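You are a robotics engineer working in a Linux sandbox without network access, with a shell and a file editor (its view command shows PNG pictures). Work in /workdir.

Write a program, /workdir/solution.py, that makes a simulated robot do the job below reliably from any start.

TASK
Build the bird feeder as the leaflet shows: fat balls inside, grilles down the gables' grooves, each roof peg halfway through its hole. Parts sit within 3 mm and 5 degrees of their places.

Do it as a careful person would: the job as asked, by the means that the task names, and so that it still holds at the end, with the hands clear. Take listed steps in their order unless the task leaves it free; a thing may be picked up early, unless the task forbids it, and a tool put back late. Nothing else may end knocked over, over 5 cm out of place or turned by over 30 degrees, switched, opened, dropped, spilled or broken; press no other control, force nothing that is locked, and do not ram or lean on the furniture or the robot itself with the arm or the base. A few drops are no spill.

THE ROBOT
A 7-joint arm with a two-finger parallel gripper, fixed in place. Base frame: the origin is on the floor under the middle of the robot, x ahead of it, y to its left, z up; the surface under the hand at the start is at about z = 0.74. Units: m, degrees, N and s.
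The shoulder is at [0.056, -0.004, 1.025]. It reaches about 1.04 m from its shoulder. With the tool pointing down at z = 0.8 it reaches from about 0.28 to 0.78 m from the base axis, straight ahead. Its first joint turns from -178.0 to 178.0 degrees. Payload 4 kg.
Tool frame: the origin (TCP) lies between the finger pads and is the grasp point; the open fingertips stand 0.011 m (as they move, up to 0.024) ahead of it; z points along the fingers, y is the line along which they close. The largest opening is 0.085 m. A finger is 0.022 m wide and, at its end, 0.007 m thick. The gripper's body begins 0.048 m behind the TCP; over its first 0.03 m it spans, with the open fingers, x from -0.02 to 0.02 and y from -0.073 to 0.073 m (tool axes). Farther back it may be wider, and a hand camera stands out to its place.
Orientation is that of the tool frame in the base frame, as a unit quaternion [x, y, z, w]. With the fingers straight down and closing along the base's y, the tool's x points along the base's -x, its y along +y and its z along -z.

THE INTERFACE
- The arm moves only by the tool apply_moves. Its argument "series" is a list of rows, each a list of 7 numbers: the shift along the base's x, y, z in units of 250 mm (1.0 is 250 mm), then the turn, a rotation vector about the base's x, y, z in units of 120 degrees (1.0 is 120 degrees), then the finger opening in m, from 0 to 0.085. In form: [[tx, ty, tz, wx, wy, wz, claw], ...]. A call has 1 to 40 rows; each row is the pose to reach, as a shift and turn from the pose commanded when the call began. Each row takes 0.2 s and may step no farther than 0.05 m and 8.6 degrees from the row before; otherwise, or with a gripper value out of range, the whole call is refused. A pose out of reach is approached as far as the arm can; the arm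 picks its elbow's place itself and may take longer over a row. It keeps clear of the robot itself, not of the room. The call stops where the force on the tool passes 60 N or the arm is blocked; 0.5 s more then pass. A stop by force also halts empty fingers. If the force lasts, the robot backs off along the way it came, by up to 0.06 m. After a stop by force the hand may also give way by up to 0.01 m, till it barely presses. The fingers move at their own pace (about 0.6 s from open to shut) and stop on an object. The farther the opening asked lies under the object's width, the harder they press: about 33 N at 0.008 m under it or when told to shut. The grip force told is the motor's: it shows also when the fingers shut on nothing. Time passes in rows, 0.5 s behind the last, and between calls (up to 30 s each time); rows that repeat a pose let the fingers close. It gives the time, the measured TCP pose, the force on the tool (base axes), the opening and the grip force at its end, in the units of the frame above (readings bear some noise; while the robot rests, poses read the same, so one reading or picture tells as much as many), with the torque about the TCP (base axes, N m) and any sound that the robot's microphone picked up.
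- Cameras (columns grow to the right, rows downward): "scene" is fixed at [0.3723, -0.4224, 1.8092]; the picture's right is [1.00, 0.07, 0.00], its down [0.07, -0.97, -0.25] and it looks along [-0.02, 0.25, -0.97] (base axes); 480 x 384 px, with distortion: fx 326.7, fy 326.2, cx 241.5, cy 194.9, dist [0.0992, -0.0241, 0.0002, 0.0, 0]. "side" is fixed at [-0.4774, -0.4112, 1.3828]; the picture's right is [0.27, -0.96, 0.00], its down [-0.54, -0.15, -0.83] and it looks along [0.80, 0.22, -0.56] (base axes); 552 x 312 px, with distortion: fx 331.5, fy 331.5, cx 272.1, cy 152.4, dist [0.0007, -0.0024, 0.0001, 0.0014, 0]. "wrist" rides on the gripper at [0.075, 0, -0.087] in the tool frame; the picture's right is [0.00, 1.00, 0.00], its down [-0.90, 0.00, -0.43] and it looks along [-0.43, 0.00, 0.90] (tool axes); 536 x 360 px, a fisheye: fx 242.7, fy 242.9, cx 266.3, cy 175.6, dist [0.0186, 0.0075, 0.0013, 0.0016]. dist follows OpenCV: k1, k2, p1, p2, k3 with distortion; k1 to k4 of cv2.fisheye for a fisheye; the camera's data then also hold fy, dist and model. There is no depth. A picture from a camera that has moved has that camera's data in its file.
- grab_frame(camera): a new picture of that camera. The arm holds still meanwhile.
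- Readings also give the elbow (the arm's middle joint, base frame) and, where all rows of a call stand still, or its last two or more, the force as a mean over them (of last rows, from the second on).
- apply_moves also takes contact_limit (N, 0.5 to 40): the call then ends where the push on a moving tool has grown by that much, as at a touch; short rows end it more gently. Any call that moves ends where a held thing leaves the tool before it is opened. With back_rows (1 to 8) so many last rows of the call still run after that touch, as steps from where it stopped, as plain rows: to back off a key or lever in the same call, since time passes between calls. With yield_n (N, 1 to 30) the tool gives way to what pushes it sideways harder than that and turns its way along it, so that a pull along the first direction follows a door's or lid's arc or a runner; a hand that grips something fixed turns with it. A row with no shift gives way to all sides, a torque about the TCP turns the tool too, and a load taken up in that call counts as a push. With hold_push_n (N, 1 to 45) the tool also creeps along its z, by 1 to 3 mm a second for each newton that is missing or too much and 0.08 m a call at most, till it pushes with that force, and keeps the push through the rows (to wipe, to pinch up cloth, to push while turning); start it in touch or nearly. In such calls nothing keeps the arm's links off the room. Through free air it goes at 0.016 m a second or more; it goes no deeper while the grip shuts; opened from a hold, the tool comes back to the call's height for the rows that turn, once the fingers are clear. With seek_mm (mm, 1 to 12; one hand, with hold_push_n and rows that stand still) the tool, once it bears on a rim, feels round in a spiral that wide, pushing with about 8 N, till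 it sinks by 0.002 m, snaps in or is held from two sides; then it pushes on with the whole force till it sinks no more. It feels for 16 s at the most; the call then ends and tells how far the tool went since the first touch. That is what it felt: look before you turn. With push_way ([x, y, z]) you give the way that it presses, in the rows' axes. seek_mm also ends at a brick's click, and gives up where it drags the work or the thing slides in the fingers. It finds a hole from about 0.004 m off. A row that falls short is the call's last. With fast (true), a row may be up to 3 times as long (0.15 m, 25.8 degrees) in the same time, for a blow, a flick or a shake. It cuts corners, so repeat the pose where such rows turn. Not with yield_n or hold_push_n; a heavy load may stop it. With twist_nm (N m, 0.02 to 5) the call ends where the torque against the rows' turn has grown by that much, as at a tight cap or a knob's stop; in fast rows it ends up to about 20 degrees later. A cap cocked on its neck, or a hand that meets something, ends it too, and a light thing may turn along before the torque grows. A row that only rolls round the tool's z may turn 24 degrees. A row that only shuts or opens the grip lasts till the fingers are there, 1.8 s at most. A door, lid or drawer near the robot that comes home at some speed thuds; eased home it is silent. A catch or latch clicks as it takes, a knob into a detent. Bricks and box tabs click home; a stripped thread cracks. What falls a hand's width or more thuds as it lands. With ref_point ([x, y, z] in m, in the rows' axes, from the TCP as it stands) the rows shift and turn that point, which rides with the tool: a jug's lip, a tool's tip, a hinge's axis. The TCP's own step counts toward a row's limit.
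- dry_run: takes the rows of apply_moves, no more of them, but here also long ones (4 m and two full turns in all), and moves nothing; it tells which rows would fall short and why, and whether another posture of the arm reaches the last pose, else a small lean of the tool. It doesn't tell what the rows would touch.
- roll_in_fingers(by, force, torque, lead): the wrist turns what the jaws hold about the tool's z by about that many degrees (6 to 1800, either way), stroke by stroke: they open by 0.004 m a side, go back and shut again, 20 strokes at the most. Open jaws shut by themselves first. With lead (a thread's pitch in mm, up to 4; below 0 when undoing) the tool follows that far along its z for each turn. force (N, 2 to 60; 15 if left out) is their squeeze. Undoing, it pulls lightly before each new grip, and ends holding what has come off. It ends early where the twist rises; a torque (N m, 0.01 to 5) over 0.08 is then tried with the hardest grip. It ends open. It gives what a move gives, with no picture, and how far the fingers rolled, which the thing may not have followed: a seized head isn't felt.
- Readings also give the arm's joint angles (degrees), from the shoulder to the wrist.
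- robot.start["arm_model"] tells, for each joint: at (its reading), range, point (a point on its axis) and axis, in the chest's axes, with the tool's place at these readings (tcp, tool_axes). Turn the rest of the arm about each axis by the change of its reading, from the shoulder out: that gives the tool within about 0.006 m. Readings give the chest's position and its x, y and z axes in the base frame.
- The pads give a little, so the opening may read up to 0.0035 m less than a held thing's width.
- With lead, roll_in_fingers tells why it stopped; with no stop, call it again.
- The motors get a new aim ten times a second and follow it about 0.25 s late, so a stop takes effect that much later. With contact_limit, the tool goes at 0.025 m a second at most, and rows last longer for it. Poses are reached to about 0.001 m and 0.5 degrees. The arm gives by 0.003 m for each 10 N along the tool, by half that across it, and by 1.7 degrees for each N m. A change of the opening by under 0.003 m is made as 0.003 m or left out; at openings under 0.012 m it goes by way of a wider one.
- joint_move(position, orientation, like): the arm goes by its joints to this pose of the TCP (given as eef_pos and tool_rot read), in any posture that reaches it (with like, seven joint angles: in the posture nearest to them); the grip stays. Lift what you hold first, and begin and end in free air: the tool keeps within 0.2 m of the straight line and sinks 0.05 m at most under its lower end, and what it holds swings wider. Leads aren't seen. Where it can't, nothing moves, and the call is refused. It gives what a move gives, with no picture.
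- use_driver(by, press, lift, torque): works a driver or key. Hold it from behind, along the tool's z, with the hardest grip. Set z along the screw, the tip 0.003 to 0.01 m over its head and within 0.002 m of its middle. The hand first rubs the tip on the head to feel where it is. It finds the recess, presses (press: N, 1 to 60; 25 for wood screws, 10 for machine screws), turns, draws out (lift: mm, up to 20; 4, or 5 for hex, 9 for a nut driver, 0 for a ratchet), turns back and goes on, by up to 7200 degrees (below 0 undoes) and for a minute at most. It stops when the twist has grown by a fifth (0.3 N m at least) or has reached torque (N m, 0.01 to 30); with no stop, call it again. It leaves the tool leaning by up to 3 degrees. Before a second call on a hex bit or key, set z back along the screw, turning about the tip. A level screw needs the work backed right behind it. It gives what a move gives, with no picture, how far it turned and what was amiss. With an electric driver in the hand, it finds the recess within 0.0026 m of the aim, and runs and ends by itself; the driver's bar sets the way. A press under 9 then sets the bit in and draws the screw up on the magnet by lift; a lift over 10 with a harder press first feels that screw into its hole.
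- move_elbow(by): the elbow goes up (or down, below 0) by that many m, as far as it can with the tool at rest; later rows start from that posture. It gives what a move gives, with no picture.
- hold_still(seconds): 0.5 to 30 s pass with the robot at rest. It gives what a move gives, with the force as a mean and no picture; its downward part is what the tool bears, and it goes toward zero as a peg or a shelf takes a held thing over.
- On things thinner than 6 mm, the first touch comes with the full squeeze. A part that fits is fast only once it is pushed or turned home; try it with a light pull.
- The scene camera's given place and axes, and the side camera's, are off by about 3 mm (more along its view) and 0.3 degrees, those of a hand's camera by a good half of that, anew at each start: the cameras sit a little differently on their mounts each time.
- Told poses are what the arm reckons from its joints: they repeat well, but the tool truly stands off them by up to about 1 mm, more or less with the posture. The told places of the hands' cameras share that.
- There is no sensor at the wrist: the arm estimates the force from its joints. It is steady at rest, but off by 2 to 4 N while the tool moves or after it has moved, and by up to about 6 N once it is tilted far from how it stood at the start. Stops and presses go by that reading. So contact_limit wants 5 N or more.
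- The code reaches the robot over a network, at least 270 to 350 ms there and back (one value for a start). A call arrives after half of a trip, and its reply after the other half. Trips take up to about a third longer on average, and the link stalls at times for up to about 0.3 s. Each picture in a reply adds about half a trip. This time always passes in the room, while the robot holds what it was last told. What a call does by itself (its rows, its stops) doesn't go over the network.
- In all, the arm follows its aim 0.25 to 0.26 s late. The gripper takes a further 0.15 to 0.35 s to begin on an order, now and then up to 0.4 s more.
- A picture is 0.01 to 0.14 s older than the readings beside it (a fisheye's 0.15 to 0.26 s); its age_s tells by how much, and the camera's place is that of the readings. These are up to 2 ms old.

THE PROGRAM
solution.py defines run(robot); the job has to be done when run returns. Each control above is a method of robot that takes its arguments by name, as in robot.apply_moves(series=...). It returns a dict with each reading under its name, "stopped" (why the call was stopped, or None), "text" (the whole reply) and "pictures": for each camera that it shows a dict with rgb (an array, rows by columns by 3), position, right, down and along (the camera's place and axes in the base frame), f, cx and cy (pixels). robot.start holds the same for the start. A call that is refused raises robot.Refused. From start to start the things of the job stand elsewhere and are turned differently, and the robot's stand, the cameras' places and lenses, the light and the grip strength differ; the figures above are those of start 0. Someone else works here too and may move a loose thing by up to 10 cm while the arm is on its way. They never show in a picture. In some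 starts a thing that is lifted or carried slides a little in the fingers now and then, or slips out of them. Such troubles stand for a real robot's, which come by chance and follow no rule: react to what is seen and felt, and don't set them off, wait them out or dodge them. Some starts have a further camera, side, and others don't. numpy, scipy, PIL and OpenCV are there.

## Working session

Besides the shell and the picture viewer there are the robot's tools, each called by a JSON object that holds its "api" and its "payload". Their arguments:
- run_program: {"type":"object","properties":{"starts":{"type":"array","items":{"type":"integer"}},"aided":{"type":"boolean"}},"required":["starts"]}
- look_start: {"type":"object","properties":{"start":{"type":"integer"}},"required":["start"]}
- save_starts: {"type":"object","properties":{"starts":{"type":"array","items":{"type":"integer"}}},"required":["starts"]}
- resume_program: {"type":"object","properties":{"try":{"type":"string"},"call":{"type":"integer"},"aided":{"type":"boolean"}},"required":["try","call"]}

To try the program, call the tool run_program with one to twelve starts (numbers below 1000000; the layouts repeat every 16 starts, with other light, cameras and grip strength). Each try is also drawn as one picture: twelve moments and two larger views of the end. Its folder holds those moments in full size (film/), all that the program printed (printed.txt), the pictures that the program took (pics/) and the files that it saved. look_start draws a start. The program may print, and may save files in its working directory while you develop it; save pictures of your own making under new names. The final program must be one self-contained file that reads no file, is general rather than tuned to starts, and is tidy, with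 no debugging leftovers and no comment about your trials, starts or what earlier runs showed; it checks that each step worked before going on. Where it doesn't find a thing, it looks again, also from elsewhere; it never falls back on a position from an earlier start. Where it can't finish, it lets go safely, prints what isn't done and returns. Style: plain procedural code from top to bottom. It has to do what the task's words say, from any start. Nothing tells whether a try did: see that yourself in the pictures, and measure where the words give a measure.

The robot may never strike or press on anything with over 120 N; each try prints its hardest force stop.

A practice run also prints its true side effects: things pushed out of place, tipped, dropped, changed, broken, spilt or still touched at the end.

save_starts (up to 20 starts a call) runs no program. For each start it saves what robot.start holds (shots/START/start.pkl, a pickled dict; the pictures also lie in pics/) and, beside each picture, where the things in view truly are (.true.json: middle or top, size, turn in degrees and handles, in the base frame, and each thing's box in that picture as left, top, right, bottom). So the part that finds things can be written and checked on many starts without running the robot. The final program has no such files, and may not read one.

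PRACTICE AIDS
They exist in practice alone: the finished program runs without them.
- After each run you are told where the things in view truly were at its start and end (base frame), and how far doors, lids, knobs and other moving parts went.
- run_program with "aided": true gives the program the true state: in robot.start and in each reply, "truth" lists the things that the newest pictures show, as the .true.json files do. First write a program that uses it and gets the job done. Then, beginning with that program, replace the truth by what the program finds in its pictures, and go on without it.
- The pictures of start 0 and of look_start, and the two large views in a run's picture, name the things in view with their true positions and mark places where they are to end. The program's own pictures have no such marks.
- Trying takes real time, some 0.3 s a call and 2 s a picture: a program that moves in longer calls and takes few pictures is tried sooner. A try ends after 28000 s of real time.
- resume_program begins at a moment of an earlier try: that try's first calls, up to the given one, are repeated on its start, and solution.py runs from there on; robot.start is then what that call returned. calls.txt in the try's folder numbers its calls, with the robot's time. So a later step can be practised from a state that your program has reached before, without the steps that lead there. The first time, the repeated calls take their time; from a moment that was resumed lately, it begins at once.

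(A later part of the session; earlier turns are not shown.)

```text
[-22.  22.   0.  83.  -0.  75. -23.] [-22.6, 21.7, -1.0, 83.1, 0.5, 75.4, -23.2]
[-4.46  2.95 -1.93  0.01  0.01  0.02] 0.7844344507815801 [157.73 149.15 136.11]
(-60, -90, -10) [-95. -90. 190.] [180.  -0.   0.] err [ 0.08  0.46  0.1  -0.15 -0.06  0.27] [ -13.   34.    0.   74.   -0.   72. -122.] [  -3.   34.   19.   74.  -11.   73. -113.] 3.0
(-280, -60, -10) [-279.74  -60.    193.04] [180.  10.  -0.] err [-0.01 -0.06 -0.64 -0.02 -0.43 -0.17] [  -5.   50.    0.   44.   -8.   79. -129.] [   1.   50.   16.   44.  -20.   81. -124.] 2.5
(-270, -130, -10) [-270.   -215.57  174.13] [270. -15.  -0.] err [-0.11  0.01  0.57  0.2  -0.05  0.02] [ 16.  33.   0.  81.  15.  60. -68.] [ 20.  33.   6.  81.  11.  59. -65.] 3.1
(-250, -20, -10) [-210.45  -88.5   177.  ] [300. -13.  -0.] err [ 0.21  0.06 -0.3  -0.33  0.02 -0.15] [ -3.  35.   0.  76.   3.  56. -14.] [ -6.  36.  -6.  76.   7.  56. -17.] 2.5
(0, -170, -10) [  -0. -205.  160.] [270.  -0.   0.] err [ 1.   -0.32 -0.3  -0.04  0.11 -0.05] [-16.  18.   0. 107.  -0.  55. -29.] [-15.  18.   2. 108.  -1.  55. -27.] 2.2
(300, -150, -10) [ 300. -185.  180.] [270.  -0.   0.] err [ 0.11 -0.34 -0.2  -0.11 -0.04  0.06] [-63.  15.   0. 107.   0.  58.  18.] [-53.  15.  12. 107.  -4.  58.  22.] 2.3
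(330, -60, -10) [365. -60. 180.] [360.  -0.   0.] err [-0.01 -0.27  0.   -0.26 -0.02  0.12] [-65.  32.   0.  79.   0.  68. 110.] [-69.  33.  -6.  79.   4.  69. 108.] 2.4
(60, 0, 0) [ 95.  -0. 100.] [360.  -0.   0.] err [-0.81 -0.22  0.   -0.15 -0.06  0.01] [-36.  41.   0.  78.   0.  60.  81.] [-39.  42.  -7.  78.   5.  61.  77.] 2.1
(-40, 0, 0) [-32.07  -0.   105.65] [360.  15.   0.] err [-0.87 -0.32 -0.05  0.05 -0.2  -0.06] [-16.  51.   0.  60.  13.  77.  57.] [-16.  51.   0.  60.  14.  77.  57.] 2.0
(0, 0, 0) [ -0.   -54.35  79.82] [270. -13.  -0.] err [-0.72 -0.01  0.38 -0.07 -0.01  0.11] [-21.  34.   0. 100.   9.  34. -31.] [ -9.  34.  19. 101. -10.  35. -14.] 2.7
(-70, 0, 0) [-112.71    0.     86.61] [180.  -5.  -0.] err [ 0.43  0.55 -0.81  0.07 -0.24 -0.16] [ -14.   53.    0.   56.    4.   73. -122.] [   2.   57.   42.   58.  -30.   77. -103.] 2.5
(50, 0, 0) [ 74.69  -0.   112.76] [180.  30.  -0.] err [ 0.2   0.14  0.64  0.01 -0.01  0.03] [-50.  43.   0.  81. -34.  63. -68.] [-34.  44.  27.  82. -51.  73. -56.] 2.1
floor [ 2.37 -0.51 -1.01  0.1   0.08 -0.07] mount [ 0.19  0.7  -0.55 -0.    0.18  0.22]

start 105: the program ran to its end; ended at 56 s after 28 calls; force stops 0; side effects: none; picture: runs/008_start105/film.png
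truly, at the start (base frame, m): green gable middle [0.595, 0.375, 0.832], turned -90.0 degrees; wire grille middle [0.5, 0.349, 0.792], turned -90.0 degrees; short roof peg middle [0.395, -0.003, 0.767], turned -90.0 degrees; long perch middle [0.395, 0.16, 0.767], turned -90.0 degrees; sunflower seed cup middle [0.3, 0.441, 0.763], turned -91.0 degrees; green gable middle [0.595, 0.305, 0.832], turned 90.0 degrees; wire grille middle [0.445, 0.349, 0.792], turned -90.0 degrees; short roof peg middle [0.35, -0.003, 0.767], turned -90.0 degrees; long perch middle [0.35, 0.16, 0.767], turned -90.0 degrees; peanut cup middle [0.296, 0.124, 0.761], turned 171.0 degrees; fat ball middle [0.355, -0.09, 0.781], turned -90.0 degrees; fat ball middle [0.31, -0.159, 0.776], turned 101.0 degrees; fat ball middle [0.302, -0.333, 0.764], turned 123.0 degrees; red feeder roof middle [0.482, -0.237, 0.78], turned -5.0 degrees; joinery board middle [0.48, 0.075, 0.759], turned -90.0 degrees
truly, at the end (base frame, m): green gable middle [0.595, 0.375, 0.832], turned -90.0 degrees; wire grille middle [0.5, 0.349, 0.792], turned -90.0 degrees; short roof peg middle [0.395, -0.003, 0.767], turned -90.0 degrees; long perch middle [0.395, 0.16, 0.767], turned -90.0 degrees; sunflower seed cup middle [0.3, 0.441, 0.763], turned -91.0 degrees; green gable middle [0.595, 0.305, 0.832], turned 90.0 degrees; wire grille middle [0.445, 0.349, 0.792], turned -90.0 degrees; short roof peg middle [0.35, -0.003, 0.767], turned -90.0 degrees; long perch middle [0.35, 0.16, 0.767], turned -90.0 degrees; peanut cup middle [0.296, 0.124, 0.761], turned 171.0 degrees; fat ball middle [0.355, -0.09, 0.781], turned -90.0 degrees; fat ball middle [0.31, -0.159, 0.776], turned 101.0 degrees; fat ball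 middle [0.302, -0.333, 0.764], turned 123.0 degrees; red feeder roof middle [0.482, -0.237, 0.78], turned -5.0 degrees; feeder floor middle [0.535, 0.075, 0.776], turned -90.0 degrees; joinery board middle [0.48, 0.075, 0.759], turned -90.0 degrees
bench [530.  80. 776.   0.   0. -87.]
None
[ 12.   8.   0. 101.  -0.  70.  -9.] [12.1, 8.4, 0.5, 101.2, 0.0, 70.3, -8.7]
[ 5.54  6.58 -2.62  0.01  0.   -2.83] 0.852245589008599 [113.07  99.73  88.56]
(-60, -90, -10) [-95. -90. 190.] [180.  -0.   0.] err [-0.15  0.42 -0.3  -0.08  0.08 -0.09] [  24.   20.    0.   98.   -0.   62. -114.] [  32.   20.   11.   98.   -4.   63. -109.] 3.5
(-280, -60, -10) [-279.74  -60.    193.04] [180.  10.  -0.] err [-0.73 -0.23  0.56  0.02 -0.26  0.07] [  36.   31.    0.   79.   -9.   64. -122.] [  40.   31.    7.   79.  -13.   65. -119.] 3.9
(-270, -130, -10) [-270.   -215.57  174.13] [270. -15.  -0.] err [-0.22 -0.29 -0.13 -0.05 -0.04  0.17] [ 62.  18.   0. 106.  17.  50. -73.] [ 56.  18.  -8. 106.  21.  51. -75.] 3.9
(-250, -20, -10) [-210.45  -88.5   177.  ] [300. -13.  -0.] err [ 0.41  0.46  0.4   0.11  0.34 -0.03] [ 37.  20.   0. 102.   2.  45.  -9.] [ 11.  24. -36. 101.  23.  48. -26.] 3.8
(0, -170, -10) [  -0. -205.  160.] [270.  -0.   0.] err [ 0.71 -0.36  0.1  -0.11  0.    0.06] [ 15.   5.   0. 124.  -0.  51. -15.] [-11.   7. -28. 123.   4.  51. -19.] 3.6
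(300, -150, -10) [ 300. -185.  180.] [270.  -0.   0.] err [-0.83 -0.04 -0.3  -0.23 -0.23  0.18] [-38.  14.   0. 108.   0.  58.  38.] [-46.  15. -10. 108.   3.  58.  34.] 2.9
(330, -60, -10) [365. -60. 180.] [360.  -0.   0.] err [-0.16 -0.53  0.   -0.16  0.16 -0.25] [-35.  31.   0.  81.   0.  68. 125.] [-51.  34. -28.  80.  16.  70. 112.] 3.0
(60, 0, 0) [ 95.  -0. 100.] [360.  -0.   0.] err [-0.39 -0.44 -0.3  -0.08 -0.24  0.16] [-2. 33.  0. 95.  0. 52. 93.] [-19.  36. -26.  94.  19.  54.  76.] 2.4
(-40, 0, 0) [-32.07  -0.   105.65] [360.  15.   0.] err [ 0.09 -0.37 -0.25  0.16 -0.11 -0.15] [21. 37.  0. 88. 16. 62. 60.] [ 10.  39. -19.  87.  28.  65.  50.] 2.5
(0, 0, 0) [ -0.   -54.35  79.82] [270. -13.   0.] err [-0.35 -0.21  0.18 -0.26 -0.01 -0.05] [ 12.  24.   0. 119.   6.  24. -17.] [ 12.  24.   0. 119.   6.  24. -16.] 2.6
(-70, 0, 0) [-112.71    0.     86.61] [180.  -5.   0.] err [-0.28 -0.43 -0.61  0.16 -0.03 -0.08] [  24.   39.    0.   86.    5.   57. -117.] [  40.   41.   28.   87.  -15.   58. -100.] 2.9
(50, 0, 0) [ 74.69  -0.   112.76] [180.  30.   0.] err [-0.48 -0.38  0.64  0.05  0.08  0.32] [-18.  38.   0.  91. -32.  65. -54.] [-10.  38.  12.  92. -39.  69. -48.] 2.3
floor [-0.23 -1.55  0.32  0.16 -0.06 -0.18] mount [-0.53  1.31 -2.46 -0.26 -0.07  0.15]

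start 106: the program ran to its end; ended at 54 s after 28 calls; force stops 0; side effects: none; picture: runs/008_start106/film.png
truly, at the start (base frame, m): green gable middle [0.545, 0.375, 0.832], turned -90.0 degrees; wire grille middle [0.45, 0.349, 0.792], turned -90.0 degrees; short roof peg middle [0.345, -0.003, 0.767], turned -90.0 degrees; long perch middle [0.345, 0.16, 0.767], turned -90.0 degrees; sunflower seed cup middle [0.297, 0.429, 0.767], turned 94.0 degrees; green gable middle [0.545, 0.305, 0.832], turned 90.0 degrees; wire grille middle [0.395, 0.349, 0.792], turned -90.0 degrees; short roof peg middle [0.3, -0.003, 0.767], turned -90.0 degrees; long perch middle [0.3, 0.16, 0.767], turned -90.0 degrees; peanut cup middle [0.235, 0.155, 0.755], turned 166.0 degrees; fat ball middle [0.305, -0.09, 0.781], turned -90.0 degrees; fat ball middle [0.305, -0.17, 0.781], turned -90.0 degrees; fat ball middle [0.242, -0.375, 0.764], turned -104.0 degrees; red feeder roof middle [0.475, -0.2, 0.78], turned 0.0 degrees; feeder floor middle [0.485, 0.075, 0.776], turned -90.0 degrees; joinery board middle [0.43, 0.075, 0.759], turned -90.0 degrees
truly, at the end (base frame, m): green gable middle [0.545, 0.375, 0.832], turned -90.0 degrees; wire grille middle [0.45, 0.349, 0.792], turned -90.0 degrees; short roof peg middle [0.345, -0.003, 0.767], turned -90.0 degrees; long perch middle [0.345, 0.16, 0.767], turned -90.0 degrees; sunflower seed cup middle [0.297, 0.429, 0.767], turned 94.0 degrees; green gable middle [0.545, 0.305, 0.832], turned 90.0 degrees; wire grille middle [0.395, 0.349, 0.792], turned -90.0 degrees; short roof peg middle [0.3, -0.003, 0.767], turned -90.0 degrees; long perch middle [0.3, 0.16, 0.767], turned -90.0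 degrees; peanut cup middle [0.235, 0.155, 0.755], turned 166.0 degrees; fat ball middle [0.305, -0.09, 0.781], turned -90.0 degrees; fat ball middle [0.305, -0.17, 0.781], turned -90.0 degrees; fat ball middle [0.242, -0.375, 0.764], turned -104.0 degrees; red feeder roof middle [0.475, -0.2, 0.78], turned 0.0 degrees; feeder floor middle [0.485, 0.075, 0.776], turned -90.0 degrees; joinery board middle [0.43, 0.075, 0.759], turned -90.0 degrees
bench [485.  75. 776.  -0.  -0. -90.]
None
[ 14.   3.   0. 108.  -0.  70. -14.] [9.8, 2.9, -3.7, 107.6, 0.0, 69.6, -13.3]
[-2.02  0.42 -3.78  0.01 -0.   -0.02] 0.8202285109035863 [119.8  107.42 100.91]
(-60, -90, -10) [-95. -90. 190.] [180.  -0.   0.] err [-0.45 -0.16  0.5   0.   -0.16 -0.06] [  27.   14.    0.  106.   -0.   60. -117.] [  30.   14.    4.  106.   -1.   60. -116.] 3.2
(-280, -60, -10) [-279.74  -60.    193.04] [180.  10.  -0.] err [-0.22 -0.43 -0.24 -0.18 -0.1  -0.21] [  40.   26.    0.   88.   -9.   60. -126.] [  40.   26.    0.   87.   -9.   60. -126.] 2.6
(-270, -130, -10) [-270.   -215.57  174.13] [270. -15.  -0.] err [ 0.9  -0.25  0.47  0.06  0.11  0.04] [ 69.  16.   0. 109.  18.  51. -81.] [ 57.  16. -16. 109.  24.  52. -86.] 3.6
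(-250, -20, -10) [-210.45  -88.5   177.  ] [300. -13.  -0.] err [ 0.21  0.1   0.2  -0.06  0.07  0.01] [ 42.  16.   0. 108.   4.  43. -15.] [ 10.  21. -43. 107.  25.  47. -35.] 3.1
(0, -170, -10) [  -0. -205.  160.] [270.   0.   0.] err [ 0.3   0.38 -0.4   0.23  0.11 -0.09] [ 19.  -1.   0. 131.  -0.  50. -19.] [-16.  -0. -34. 130.  -0.  50. -18.] 3.1
(300, -150, -10) [ 300. -185.  180.] [270.   0.   0.] err [ 0.39 -0.11 -0.2   0.   -0.   -0.09] [-43.   9.   0. 115.   0.  56.  43.] [-43.   9.  -0. 115.   0.  56.  43.] 2.9
(330, -60, -10) [365. -60. 180.] [360.   0.  -0.] err [ 0.04 -0.09 -0.2  -0.08  0.08  0.02] [-38.  26.   0.  90.   0.  64. 128.] [-52.  28. -20.  90.  10.  65. 119.] 3.6
(60, 0, 0) [ 95.  -0. 100.] [360.   0.   0.] err [ 0.42  0.51  0.   -0.08 -0.08 -0.14] [ -2.  28.   0. 105.   0.  47.  92.] [-18.  30. -21. 104.  14.  49.  79.] 4.6
(-40, 0, 0) [-32.07  -0.   105.65] [360.  15.   0.] err [-0.1  -0.04  0.65  0.12 -0.19 -0.29] [24. 32.  0. 98. 16. 58. 56.] [ 14.  33. -15.  97.  25.  60.  48.] 4.2
(0, 0, 0) [ -0.   -54.35  79.82] [270. -13.   0.] err [-0.86  0.32  0.58 -0.14  0.1   0.15] [ 14.  20.   0. 128.   9.  20. -23.] [ 19.  19.   6. 128.   2.  20. -16.] 5.8
(-70, 0, 0) [-112.71    0.     86.61] [180.  -5.   0.] err [-0.17 -0.17 -0.11  0.08 -0.11  0.11] [  27.   34.    0.   96.    6.   52. -121.] [ 48.  37.  33.  97. -18.  54. -99.] 4.0
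(50, 0, 0) [ 74.69  -0.   112.76] [180.  30.   0.] err [-0.07  0.7   0.44  0.26  0.25  0.04] [-20.  33.   0. 102. -33.  61. -50.] [ -7.  34.  19. 103. -42.  66. -41.] 3.4
floor [ 1.32  0.7  -1.82  0.18 -0.02 -0.03] mount [ 0.79 -0.08 -2.2  -0.01  0.    0.03]

start 107: the program ran to its end; ended at 59 s after 28 calls; force stops 0; side effects: none; picture: runs/008_start107/film.png
truly, at the start (base frame, m): green gable middle [0.495, 0.425, 0.832], turned -90.0 degrees; wire grille middle [0.4, 0.399, 0.792], turned -90.0 degrees; short roof peg middle [0.295, 0.047, 0.767], turned -90.0 degrees; long perch middle [0.295, 0.21, 0.767], turned -90.0 degrees; sunflower seed cup middle [0.199, 0.437, 0.762], turned -119.0 degrees; green gable middle [0.495, 0.355, 0.832], turned 90.0 degrees; wire grille middle [0.345, 0.399, 0.792], turned -90.0 degrees; short roof peg middle [0.25, 0.047, 0.767], turned -90.0 degrees; long perch middle [0.25, 0.21, 0.767], turned -90.0 degrees; peanut cup middle [0.453, 0.475, 0.767], turned -21.0 degrees; fat ball middle [0.255, -0.04, 0.781], turned -90.0 degrees; fat ball middle [0.255, -0.12, 0.781], turned -90.0 degrees; fat ball middle [0.193, -0.251, 0.764], turned -35.0 degrees; red feeder roof middle [0.425, -0.15, 0.78], turned 0.0 degrees; bird feeder leaflet middle [0.675, 0.054, 0.873], turned -91.0 degrees; feeder floor middle [0.435, 0.125, 0.776], turned -90.0 degrees
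truly, at the end (base frame, m): green gable middle [0.495, 0.425, 0.832], turned -90.0 degrees; wire grille middle [0.4, 0.399, 0.792], turned -90.0 degrees; short roof peg middle [0.295, 0.047, 0.767], turned -90.0 degrees; long perch middle [0.295, 0.21, 0.767], turned -90.0 degrees; sunflower seed cup middle [0.199, 0.437, 0.762], turned -119.0 degrees; green gable middle [0.495, 0.355, 0.832], turned 90.0 degrees; wire grille middle [0.345, 0.399, 0.792], turned -90.0 degrees; short roof peg middle [0.25, 0.047, 0.767], turned -90.0 degrees; long perch middle [0.25, 0.21, 0.767], turned -90.0 degrees; peanut cup middle [0.453, 0.475, 0.767], turned -21.0 degrees; fat ball middle [0.255, -0.04, 0.781], turned -90.0 degrees; fat ball middle [0.255, -0.12, 0.781], turned -90.0 degrees; fat ball middle [0.193, -0.251, 0.764], turned -35.0 degrees; red feeder roof middle [0.425, -0.15, 0.78], turned 0.0 degrees; feeder floor middle [0.435, 0.125, 0.776], turned -90.0 degrees; joinery board middle [0.38, 0.125, 0.759], turned -90.0 degrees
bench [430. 125. 776.   0.   0. -90.]
None
[ 27.  -2.   0. 113.  -0.  70. -27.] [21.0, -2.0, -4.9, 112.5, -0.3, 69.3, -25.6]
[-1.37  6.68  0.38  0.01  0.    0.03] 0.775814434433194 [123.29 111.61  98.22]
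(-60, -90, -10) [-95. -90. 190.] [180.  -0.   0.] err [-0.57  0.27  0.   -0.16  0.   -0.19] [  38.   13.    0.  108.   -0.   59. -128.] [  39.   13.    2.  108.   -0.   60. -127.] 3.2
(-280, -60, -10) [-279.74  -60.    193.04] [180.  10.  -0.] err [ 0.78  0.15  0.36 -0.01 -0.1  -0.11] [  48.   26.    0.   88.   -8.   59. -134.] [  47.   26.   -2.   88.   -7.   59. -135.] 3.7
(-270, -130, -10) [-270.   -215.57  174.13] [270. -15.  -0.] err [0.87 0.01 0.67 0.06 0.07 0.33] [ 78.  20.   0. 104.  18.  55. -89.] [ 66.  21. -17. 103.  25.  57. -95.] 3.3
(-250, -20, -10) [-210.45  -88.5   177.  ] [300. -13.  -0.] err [ 0.08 -0.49 -0.8   0.07 -0.   -0.17] [ 53.  16.   0. 108.   7.  44. -28.] [ 22.  21. -41. 107.  27.  48. -46.] 3.1
(0, -170, -10) [  -0. -205.  160.] [270.  -0.   0.] err [-0.22 -0.48 -0.4  -0.23  0.23 -0.03] [ 36.  -4.   0. 133.   0.  51. -36.] [  0.  -4. -33. 133.  -3.  51. -31.] 3.0
(300, -150, -10) [ 300. -185.  180.] [270.  -0.   0.] err [-0.12 -0.81 -0.4  -0.   -0.11  0.09] [-42.   0.   0. 125.  -0.  55.  42.] [-26.  -0.  17. 125.   0.  55.  42.] 3.6
(330, -60, -10) [365. -60. 180.] [360.  -0.   0.] err [-0.76 -0.24 -0.2  -0.24  0.08  0.06] [-37.  18.   0. 103.  -0.  59. 127.] [-33.  18.   6. 103.  -2.  60. 129.] 4.4
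(60, 0, 0) [ 95.  -0. 100.] [360.  -0.   0.] err [ 0.37  0.18  0.   -0.08  0.08 -0.19] [  5.  23.   0. 114.  -0.  43.  85.] [  2.  23.  -3. 114.   2.  44.  84.] 4.5
(-40, 0, 0) [-32.07  -0.   105.65] [360.  15.   0.] err [ 0.14 -0.36  0.05  0.08 -0.03 -0.02] [ 32.  30.   0. 102.  15.  57.  49.] [ 33.  30.   0. 102.  15.  57.  49.] 3.8
(0, 0, 0) [ -0.   -54.35  79.82] [270. -13.   0.] err [-0.06  0.47  0.68 -0.03  0.46  0.03] [ 27.  17.   0. 132.  17.  20. -42.] [ 45.  17.  23. 133.  -6.  19. -17.] 4.8
(-70, 0, 0) [-112.71    0.     86.61] [180.  -5.   0.] err [ 0.48 -0.33 -0.01  0.08  0.06  0.06] [  35.   33.    0.   99.    5.   51. -129.] [ 66.  39.  49. 101. -29.  57. -96.] 3.9
(50, 0, 0) [ 74.69  -0.   112.76] [180.  30.  -0.] err [-0.42 -0.41 -0.06  0.12  0.08  0.11] [-15.  27.   0. 114. -37.  54. -49.] [ 12.  30.  38. 115. -50.  67. -34.] 4.3
floor [ 1.34 -2.42  0.13  0.04 -0.01 -0.09] mount [ 1.2   2.1   1.35  0.   -0.    0.07]

start 111: the program ran to its end; ended at 55 s after 28 calls; force stops 0; side effects: none; picture: runs/008_start111/film.png
truly, at the start (base frame, m): green gable middle [0.686, -0.085, 0.832], turned -135.0 degrees; wire grille middle [0.6, -0.036, 0.792], turned -135.0 degrees; short roof peg middle [0.277, -0.211, 0.767], turned -135.0 degrees; long perch middle [0.392, -0.096, 0.767], turned -135.0 degrees; sunflower seed cup middle [0.704, -0.011, 0.767], turned -24.0 degrees; green gable middle [0.636, -0.134, 0.832], turned 45.0 degrees; wire grille middle [0.561, 0.003, 0.792], turned -135.0 degrees; short roof peg middle [0.245, -0.179, 0.767], turned -135.0 degrees; long perch middle [0.361, -0.064, 0.767], turned -135.0 degrees; peanut cup middle [0.742, -0.077, 0.767], turned -113.0 degrees; fat ball middle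 [0.187, -0.244, 0.781], turned -135.0 degrees; fat ball middle [0.131, -0.301, 0.781], turned -135.0 degrees; fat ball middle [0.035, -0.34, 0.776], turned 111.0 degrees; red feeder roof middle [0.23, -0.442, 0.78], turned -45.0 degrees; joinery board middle [0.393, -0.216, 0.759], turned -135.0 degrees; feeder floor middle [0.431, -0.255, 0.776], turned -135.0 degrees
truly, at the end (base frame, m): green gable middle [0.686, -0.085, 0.832], turned -135.0 degrees; wire grille middle [0.6, -0.036, 0.792], turned -135.0 degrees; short roof peg middle [0.277, -0.211, 0.767], turned -135.0 degrees; long perch middle [0.392, -0.096, 0.767], turned -135.0 degrees; sunflower seed cup middle [0.704, -0.011, 0.767], turned -24.0 degrees; green gable middle [0.636, -0.134, 0.832], turned 45.0 degrees; wire grille middle [0.561, 0.003, 0.792], turned -135.0 degrees; short roof peg middle [0.245, -0.179, 0.767], turned -135.0 degrees; long perch middle [0.361, -0.064, 0.767], turned -135.0 degrees; peanut cup middle [0.742, -0.077, 0.767], turned -113.0 degrees; fat ball middle [0.187, -0.244, 0.781], turned -135.0 degrees; fat ball middle [0.131, -0.301, 0.781], turned -135.0 degrees; fat ball middle [0.035, -0.34, 0.776], turned 111.0 degrees; red feeder roof middle [0.23, -0.442, 0.78], turned -45.0 degrees; feeder floor middle [0.431, -0.255, 0.776], turned -135.0 degrees; joinery board middle [0.393, -0.216, 0.759], turned -135.0 degrees
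bench [ 425. -255.  776.   -0.   -0. -135.]
None
[-31.   4.   0. 106.  -0.  70. -14.] [-36.8, 4.8, -6.1, 105.5, 0.8, 69.9, -14.2]
[-4.98  6.98  0.84  0.   -0.    0.05] 0.799724611092397 [129.66 114.44  99.86]
(-60, -90, -10) [-95. -90. 190.] [180.  -0.   0.] err [ 0.27  0.02  0.2  -0.24 -0.27 -0.02] [ -18.   17.    0.  102.   -0.   61. -117.] [ -13.   17.    7.  102.   -2.   62. -114.] 2.6
(-280, -60, -10) [-279.74  -60.    193.04] [180.  10.  -0.] err [-0.01  0.8  -0.44 -0.1  -0.03 -0.2 ] [  -6.   29.    0.   84.   -9.   62. -125.] [  -4.   29.    4.   83.  -11.   62. -123.] 2.3
(-270, -130, -10) [-270.   -215.57  174.13] [270. -15.  -0.] err [ 0.29  0.09 -0.43 -0.11  0.05  0.15] [ 22.  17.   0. 107.  18.  51. -78.] [ 12.  18. -12. 107.  22.  52. -82.] 2.8
(-250, -20, -10) [-210.45  -88.5   177.  ] [300. -13.  -0.] err [-0.24  0.17  0.3  -0.32 -0.02  0.17] [ -4.  18.   0. 105.   4.  44. -13.] [-34.  23. -40. 104.  25.  48. -32.] 2.5
(0, -170, -10) [  -0. -205.  160.] [270.  -0.   0.] err [ 0.27 -0.4  -0.3   0.17  0.19 -0.08] [-26.   2.   0. 128.   0.  50. -19.] [-56.   3. -31. 127.   2.  50. -20.] 2.2
(300, -150, -10) [ 300. -185.  180.] [270.  -0.   0.] err [ 0.53 -0.58 -0.4   0.12  0.3   0.03] [-85.  11.   0. 113.   0.  57.  40.] [-91.  11.  -7. 113.   1.  57.  39.] 2.5
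(330, -60, -10) [365. -60. 180.] [360.  -0.   0.] err [-0.08 -0.27  0.5  -0.06  0.15 -0.13] [-81.  27.   0.  88.  -0.  65. 126.] [-97.  30. -24.  87.  12.  66. 115.] 2.5
(60, 0, 0) [ 95.  -0. 100.] [360.  -0.   0.] err [-0.78  0.15 -0.4  -0.26 -0.02 -0.13] [-47.  30.   0. 101.   0.  49.  92.] [-63.  32. -24. 100.  16.  51.  77.] 2.1
(-40, 0, 0) [-32.07  -0.   105.65] [360.  15.   0.] err [-0.28 -0.31  0.05 -0.01 -0.05 -0.1 ] [-21.  34.   0.  93.  16.  59.  57.] [-32.  36. -17.  93.  26.  63.  48.] 2.0
(0, 0, 0) [ -0.   -54.35  79.82] [270. -13.   0.] err [-0.58  0.13 -0.02  0.02  0.03  0.13] [-31.  21.   0. 124.   9.  22. -22.] [-27.  21.   5. 124.   3.  22. -16.] 2.8
(-70, 0, 0) [-112.71    0.     86.61] [180.  -5.   0.] err [-0.25 -0.24  0.19  0.07 -0.24 -0.08] [ -18.   36.    0.   91.    5.   55. -120.] [   1.   39.   31.   92.  -17.   56. -101.] 2.4
(50, 0, 0) [ 74.69  -0.   112.76] [180.  30.   0.] err [ 0.08 -0.33  0.34  0.06  0.1  -0.01] [-63.  35.   0.  98. -33.  62. -52.] [-52.  35.  17.  99. -41.  67. -44.] 2.0
floor [ 0.86 -2.63  0.05  0.14 -0.09 -0.13] mount [ 0.29  0.63  1.25 -0.21 -0.02  0.19]

start 114: the program ran to its end; ended at 55 s after 28 calls; force stops 0; side effects: none; picture: runs/008_start114/film.png
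truly, at the start (base frame, m): green gable middle [0.595, 0.425, 0.832], turned -90.0 degrees; wire grille middle [0.5, 0.399, 0.792], turned -90.0 degrees; short roof peg middle [0.395, 0.047, 0.767], turned -90.0 degrees; long perch middle [0.395, 0.21, 0.767], turned -90.0 degrees; sunflower seed cup middle [0.294, 0.234, 0.761], turned -163.0 degrees; green gable middle [0.595, 0.355, 0.832], turned 90.0 degrees; wire grille middle [0.445, 0.399, 0.792], turned -90.0 degrees; short roof peg middle [0.35, 0.047, 0.767], turned -90.0 degrees; long perch middle [0.35, 0.21, 0.767], turned -90.0 degrees; peanut cup middle [0.366, 0.408, 0.767], turned 151.0 degrees; fat ball middle [0.355, -0.04, 0.781], turned -90.0 degrees; fat ball middle [0.355, -0.12, 0.781], turned -90.0 degrees; fat ball middle [0.36, -0.295, 0.764], turned 37.0 degrees; red feeder roof middle [0.539, -0.174, 0.78], turned 167.0 degrees; feeder floor middle [0.535, 0.125, 0.776], turned -90.0 degrees; joinery board middle [0.48, 0.125, 0.759], turned -90.0 degrees
truly, at the end (base frame, m): green gable middle [0.595, 0.425, 0.832], turned -90.0 degrees; wire grille middle [0.5, 0.399, 0.792], turned -90.0 degrees; short roof peg middle [0.395, 0.047, 0.767], turned -90.0 degrees; long perch middle [0.395, 0.21, 0.767], turned -90.0 degrees; sunflower seed cup middle [0.294, 0.234, 0.761], turned -163.0 degrees; green gable middle [0.595, 0.355, 0.832], turned 90.0 degrees; wire grille middle [0.445, 0.399, 0.792], turned -90.0 degrees; short roof peg middle [0.35, 0.047, 0.767], turned -90.0 degrees; long perch middle [0.35, 0.21, 0.767], turned -90.0 degrees; peanut cup middle [0.366, 0.408, 0.767], turned 151.0 degrees; fat ball middle [0.355, -0.04, 0.781], turned -90.0 degrees; fat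 ball middle [0.355, -0.12, 0.781], turned -90.0 degrees; fat ball middle [0.36, -0.295, 0.764], turned 37.0 degrees; red feeder roof middle [0.539, -0.174, 0.78], turned 167.0 degrees; feeder floor middle [0.535, 0.125, 0.776], turned -90.0 degrees; joinery board middle [0.48, 0.125, 0.759], turned -90.0 degrees
bench [535. 120. 776.   0.   0. -90.]
None
[ 19.  11.   0.  98.  -0.  71. -19.] [19.0, 10.6, 0.7, 98.5, -0.1, 70.8, -18.2]
[-6.34  0.25 -4.85  0.01 -0.01 -0.15] 0.8506514906146097 [109.66 100.12  86.09]
(-60, -90, -10) [-95. -90. 190.] [180.  -0.   0.] err [-0.33  0.   -0.3   0.   -0.16 -0.01] [  30.   23.    0.   93.   -0.   64. -120.] [  39.   23.   13.   94.   -6.   64. -115.] 2.6
(-280, -60, -10) [-279.74  -60.    193.04] [180.  10.  -0.] err [-0.46 -0.38 -0.04  0.14 -0.26 -0.11] [  40.   36.    0.   72.   -8.   66. -128.] [  45.   36.    9.   72.  -14.   67. -124.] 2.6
(-270, -130, -10) [-270.   -215.57  174.13] [270. -15.  -0.] err [ 0.    0.22 -0.23 -0.07 -0.11  0.13] [ 66.  23.   0.  98.  17.  54. -75.] [ 62.  24.  -5.  97.  19.  55. -77.] 2.9
(-250, -20, -10) [-210.45  -88.5   177.  ] [300. -13.  -0.] err [ 0.12 -0.4  -0.3  -0.17  0.03  0.25] [ 43.  24.   0.  95.   4.  48. -15.] [ 22.  27. -30.  94.  22.  51. -30.] 2.5
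(0, -170, -10) [  -0. -205.  160.] [270.  -0.   0.] err [-0.02 -0.25  0.2   0.23  0.23  0.38] [ 25.   7.   0. 121.   0.  51. -25.] [  4.   8. -24. 121.   4.  51. -30.] 2.6
(300, -150, -10) [ 300. -185.  180.] [270.  -0.   0.] err [-0.98  0.33  0.6   0.   -0.11 -0.08] [-31.  10.   0. 113.   0.  56.  31.] [-31.  10.  -0. 113.   0.  56.  30.] 3.2
(330, -60, -10) [365. -60. 180.] [360.  -0.   0.] err [ 0.3  -0.19 -0.2   0.   -0.16  0.15] [-30.  27.   0.  88.   0.  65. 120.] [-42.  29. -19.  87.  10.  66. 111.] 3.2
(60, 0, 0) [ 95.  -0. 100.] [360.  -0.   0.] err [-0.56 -0.2   0.2  -0.08 -0.24  0.15] [ 4. 33.  0. 95.  0. 52. 86.] [ -9.  35. -20.  94.  14.  54.  74.] 2.0
(-40, 0, 0) [-32.07  -0.   105.65] [360.  15.   0.] err [ 0.21 -0.13  0.65  0.12  0.13 -0.16] [27. 39.  0. 83. 15. 65. 56.] [ 19.  40. -13.  83.  23.  67.  50.] 1.8
(0, 0, 0) [ -0.   -54.35  79.82] [270. -13.   0.] err [ 0.08  0.    0.88 -0.03 -0.1   0.02] [ 20.  25.   0. 117.  10.  26. -29.] [ 26.  25.   9. 117.   1.  26. -20.] 2.5
(-70, 0, 0) [-112.71    0.     86.61] [180.  -5.   0.] err [-0.15 -0.44  0.09  0.09 -0.11 -0.09] [  29.   42.    0.   81.    5.   60. -122.] [  48.   44.   34.   82.  -21.   63. -102.] 2.7
(50, 0, 0) [ 74.69  -0.   112.76] [180.  30.   0.] err [-0.05 -0.35  0.84  0.08  0.08  0.13] [-12.  36.   0.  95. -34.  61. -58.] [ -1.  37.  18.  96. -44.  66. -49.] 1.8
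floor [ 1.47 -0.65 -0.36  0.16 -0.03  0.15] mount [ 1.1   0.61 -4.79 -0.27  0.1  -0.09]

start 118: the program ran to its end; ended at 53 s after 28 calls; force stops 0; side effects: none; picture: runs/008_start118/film.png
truly, at the start (base frame, m): green gable middle [0.686, -0.085, 0.832], turned -135.0 degrees; wire grille middle [0.6, -0.036, 0.792], turned -135.0 degrees; short roof peg middle [0.277, -0.211, 0.767], turned -135.0 degrees; long perch middle [0.392, -0.096, 0.767], turned -135.0 degrees; sunflower seed cup middle [0.715, 0.008, 0.761], turned -92.0 degrees; green gable middle [0.636, -0.134, 0.832], turned 45.0 degrees; wire grille middle [0.561, 0.003, 0.792], turned -135.0 degrees; short roof peg middle [0.245, -0.179, 0.767], turned -135.0 degrees; long perch middle [0.361, -0.064, 0.767], turned -135.0 degrees; peanut cup middle [0.499, 0.008, 0.767], turned -68.0 degrees; fat ball middle [0.187, -0.244, 0.781], turned -135.0 degrees; fat ball middle [0.131, -0.301, 0.781], turned -135.0 degrees; fat ball middle [-0.054, -0.399, 0.764], turned -164.0 degrees; red feeder roof middle [0.23, -0.442, 0.78], turned -45.0 degrees; feeder floor middle [0.431, -0.255, 0.776], turned -135.0 degrees; bird feeder leaflet middle [0.534, -0.484, 0.873], turned -135.0 degrees
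truly, at the end (base frame, m): green gable middle [0.686, -0.085, 0.832], turned -135.0 degrees; wire grille middle [0.6, -0.036, 0.792], turned -135.0 degrees; short roof peg middle [0.277, -0.211, 0.767], turned -135.0 degrees; long perch middle [0.392, -0.096, 0.767], turned -135.0 degrees; sunflower seed cup middle [0.715, 0.008, 0.761], turned -92.0 degrees; green gable middle [0.636, -0.134, 0.832], turned 45.0 degrees; wire grille middle [0.561, 0.003, 0.792], turned -135.0 degrees; short roof peg middle [0.245, -0.179, 0.767], turned -135.0 degrees; long perch middle [0.361, -0.064, 0.767], turned -135.0 degrees; peanut cup middle [0.499, 0.008, 0.767], turned -68.0 degrees; fat ball middle [0.187, -0.244, 0.781], turned -135.0 degrees; fat ball middle [0.131, -0.301, 0.781], turned -135.0 degrees; fat ball middle [-0.054, -0.399, 0.764], turned -164.0 degrees; red feeder roof middle [0.23, -0.442, 0.78], turned -45.0 degrees; feeder floor middle [0.431, -0.255, 0.776], turned -135.0 degrees; joinery board middle [0.393, -0.216, 0.759], turned -135.0 degrees
bench [ 430. -250.  776.   -0.   -0. -135.]
None
[-30.   5.   0. 106.  -0.  70. -15.] [-35.3, 5.0, -5.6, 105.3, 0.8, 69.8, -15.6]
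[ 1.99  6.46 -1.72  0.01 -0.01 -0.1 ] 0.8375888928081828 [93.05 79.98 67.67]
(-60, -90, -10) [-95. -90. 190.] [180.  -0.   0.] err [ 0.4  -0.07 -0.2  -0.45 -0.19 -0.34] [ -18.   17.    0.  102.   -0.   61. -117.] [ -12.   17.    8.  102.   -3.   62. -114.] 2.9
(-280, -60, -10) [-279.74  -60.    193.04] [180.  10.   0.] err [-0.68  0.23 -0.14 -0.09 -0.28 -0.05] [  -6.   29.    0.   83.   -9.   62. -125.] [  -3.   29.    5.   83.  -11.   62. -123.] 2.3
(-270, -130, -10) [-270.   -215.57  174.13] [270. -15.  -0.] err [-0.46 -0.1  -0.23 -0.06 -0.02  0.03] [ 22.  17.   0. 107.  18.  51. -78.] [ 13.  18. -11. 107.  22.  52. -82.] 3.1
(-250, -20, -10) [-210.45  -88.5   177.  ] [300. -13.  -0.] err [-0.05  0.28  0.2   0.08 -0.14  0.27] [ -4.  18.   0. 105.   4.  44. -14.] [-32.  23. -39. 104.  24.  48. -32.] 2.9
(0, -170, -10) [  -0. -205.  160.] [270.   0.   0.] err [-0.08 -0.3   0.    0.17  0.19 -0.18] [-26.   2.   0. 128.   0.  50. -19.] [-55.   2. -30. 127.   1.  50. -21.] 2.9
(300, -150, -10) [ 300. -185.  180.] [270.   0.   0.] err [ 0.27 -0.83 -0.3  -0.03  0.36 -0.03] [-85.  10.   0. 113.   0.  57.  40.] [-89.  11.  -5. 113.   1.  57.  39.] 3.5
(330, -60, -10) [365. -60. 180.] [360.   0.   0.] err [ 0.1  -0.13 -0.3  -0.21  0.09 -0.23] [-81.  27.   0.  88.   0.  65. 126.] [-96.  29. -22.  87.  12.  66. 116.] 3.4
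(60, 0, 0) [ 95.  -0. 100.] [360.   0.   0.] err [-0.47 -0.15  0.1  -0.15 -0.06  0.23] [-47.  30.   0. 101.   0.  49.  91.] [-61.  32. -22. 100.  14.  51.  78.] 3.4
(-40, 0, 0) [-32.07  -0.   105.65] [360.  15.   0.] err [-0.53 -0.23  0.05  0.03 -0.04 -0.2 ] [-21.  34.   0.  93.  16.  59.  57.] [-31.  35. -14.  93.  25.  62.  49.] 4.4
(0, 0, 0) [ -0.   -54.35  79.82] [270. -13.   0.] err [-0.48  0.37  0.08  0.08 -0.03 -0.13] [-30.  21.   0. 124.   9.  22. -22.] [-26.  21.   6. 124.   2.  22. -16.] 4.4
(-70, 0, 0) [-112.71    0.     86.61] [180.  -5.   0.] err [-0.86 -0.58 -0.11 -0.01  0.17 -0.04] [ -18.   36.    0.   91.    5.   55. -120.] [  2.  39.  33.  92. -18.  56. -99.] 4.3
(50, 0, 0) [ 74.69  -0.   112.76] [180.  30.   0.] err [-1.23 -0.75 -0.16  0.24  0.11 -0.17] [-63.  35.   0.  99. -33.  61. -52.] [-51.  35.  19. 100. -42.  67. -43.] 4.2
floor [ 0.13 -2.52 -0.57  0.17 -0.01  0.05] mount [ 0.54  1.53 -0.15 -0.19 -0.04 -0.11]

start 119: the program ran to its end; ended at 52 s after 28 calls; force stops 0; side effects: none; picture: runs/008_start119/film.png
truly, at the start (base frame, m): green gable middle [0.65, -0.191, 0.832], turned -135.0 degrees; wire grille middle [0.565, -0.142, 0.792], turned -135.0 degrees; short roof peg middle [0.242, -0.317, 0.767], turned -135.0 degrees; long perch middle [0.357, -0.202, 0.767], turned -135.0 degrees; sunflower seed cup middle [0.453, 0.002, 0.767], turned -42.0 degrees; green gable middle [0.601, -0.241, 0.832], turned 45.0 degrees; wire grille middle [0.526, -0.103, 0.792], turned -135.0 degrees; short roof peg middle [0.21, -0.285, 0.767], turned -135.0 degrees; long perch middle [0.325, -0.17, 0.767], turned -135.0 degrees; peanut cup middle [0.267, -0.15, 0.761], turned 173.0 degrees; fat ball middle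 [-0.047, -0.483, 0.764], turned 113.0 degrees; fat ball middle [0.095, -0.407, 0.781], turned -135.0 degrees; fat ball middle [0.039, -0.463, 0.781], turned -135.0 degrees; red feeder roof middle [0.194, -0.548, 0.78], turned -45.0 degrees; feeder floor middle [0.396, -0.361, 0.776], turned -135.0 degrees; joinery board middle [0.357, -0.322, 0.759], turned -135.0 degrees
truly, at the end (base frame, m): green gable middle [0.65, -0.191, 0.832], turned -135.0 degrees; wire grille middle [0.565, -0.142, 0.792], turned -135.0 degrees; short roof peg middle [0.242, -0.317, 0.767], turned -135.0 degrees; long perch middle [0.357, -0.202, 0.767], turned -135.0 degrees; sunflower seed cup middle [0.453, 0.002, 0.767], turned -42.0 degrees; green gable middle [0.601, -0.241, 0.832], turned 45.0 degrees; wire grille middle [0.526, -0.103, 0.792], turned -135.0 degrees; short roof peg middle [0.21, -0.285, 0.767], turned -135.0 degrees; long perch middle [0.325, -0.17, 0.767], turned -135.0 degrees; peanut cup middle [0.267, -0.15, 0.761], turned 173.0 degrees; fat ball middle [-0.047, -0.483, 0.764], turned 113.0 degrees; fat ball middle [0.095, -0.407, 0.781], turned -135.0 degrees; fat ball middle [0.039, -0.463, 0.781], turned -135.0 degrees; red feeder roof middle [0.194, -0.548, 0.78], turned -45.0 degrees; feeder floor middle [0.396, -0.361, 0.776], turned -135.0 degrees; joinery board middle [0.357, -0.322, 0.759], turned -135.0 degrees
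bench [ 395. -355.  776.   -0.   -0. -135.]
None
[-47.  10.   0. 100.   0.  71.   2.] [-44.7, 9.8, 3.3, 99.4, -0.7, 70.9, 3.2]
[ 3.47  5.22  0.07  0.   -0.    0.22] 0.8396414526569419 [110.96  93.53  80.33]
(-60, -90, -10) [-95. -90. 190.] [180.  -0.   0.] err [-0.59 -0.14  0.   -0.19 -0.17  0.17] [ -34.   18.    0.  100.   -0.   62. -101.] [-25.  18.  12. 100.  -4.  62. -96.] 5.2
(-280, -60, -10) [-279.74  -60.    193.04] [180.  10.  -0.] err [-0.65  0.48 -0.84 -0.19  0.02 -0.1 ] [ -19.   27.    0.   86.  -10.   62. -111.] [ -15.   27.    7.   86.  -14.   63. -108.] 4.6
(-270, -130, -10) [-270.   -215.57  174.13] [270. -15.  -0.] err [-0.23  0.17  0.37 -0.04  0.15  0.36] [  7.   9.   0. 118.  17.  44. -63.] [ -2.  10.  -9. 118.  19.  45. -65.] 4.0
(-250, -20, -10) [-210.45  -88.5   177.  ] [300. -13.  -0.] err [ 0.03  0.36 -0.3  -0.23  0.07 -0.12] [-20.  16.   0. 108.  -2.  43.   7.] [-49.  20. -37. 107.  17.  45. -11.] 3.9
(0, -170, -10) [  -0. -205.  160.] [270.  -0.   0.] err [ 0.06 -0.55 -0.3   0.02  0.26  0.11] [-49.   6.   0. 123.   0.  51.   4.] [-71.   7. -24. 122.   4.  51.   0.] 3.5
(300, -150, -10) [ 300. -185.  180.] [270.  -0.   0.] err [-0.96 -0.13  0.   -0.04  0.11  0.26] [-91.  23.   0.  95.   0.  62.  46.] [-101.   24.  -14.   94.    6.   63.   40.] 3.0
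(330, -60, -10) [365. -60. 180.] [360.  -0.   0.] err [ 0.28 -0.22 -0.1  -0.11  0.04  0.06] [-86.  41.   0.  64.  -0.  76. 132.] [-101.   45.  -33.   63.   23.   79.  117.] 3.0
(60, 0, 0) [ 95.  -0. 100.] [360.  -0.   0.] err [-0.25  0.14 -0.4  -0.15 -0.06 -0.04] [-58.  36.   0.  89.  -0.  55. 103.] [-77.  40. -32.  88.  24.  59.  84.] 2.2
(-40, 0, 0) [-32.07  -0.   105.65] [360.  15.  -0.] err [ 0.04  0.56  0.85  0.21 -0.03  0.02] [-34.  36.   0.  90.  17.  58.  70.] [-49.  38. -24.  89.  33.  63.  57.] 2.7
(0, 0, 0) [ -0.   -54.35  79.82] [270. -13.   0.] err [-0.49 -0.44 -0.02  0.07 -0.06 -0.2 ] [-48.  25.   0. 117.  -2.  25.   4.] [-53.  25.  -7. 117.   6.  24.  -3.] 2.8
(-70, 0, 0) [-112.71    0.     86.61] [180.  -5.   0.] err [-0.07  0.16  0.79  0.16 -0.28  0.01] [ -31.   37.    0.   89.    6.   55. -107.] [-17.  38.  23.  90. -11.  55. -93.] 3.0
(50, 0, 0) [ 74.69  -0.   112.76] [180.  30.   0.] err [-0.51 -0.28  0.34  0.24  0.17 -0.07] [-72.  44.   0.  80. -28.  73. -51.] [-66.  43.   9.  80. -34.  76. -46.] 2.4
floor [-0.14 -1.67  0.24  0.14 -0.   -0.16] mount [-0.46  1.45  1.08 -0.02 -0.07  0.06]

start 125: the program ran to its end; ended at 54 s after 28 calls; force stops 0; side effects: none; picture: runs/008_start125/film.png
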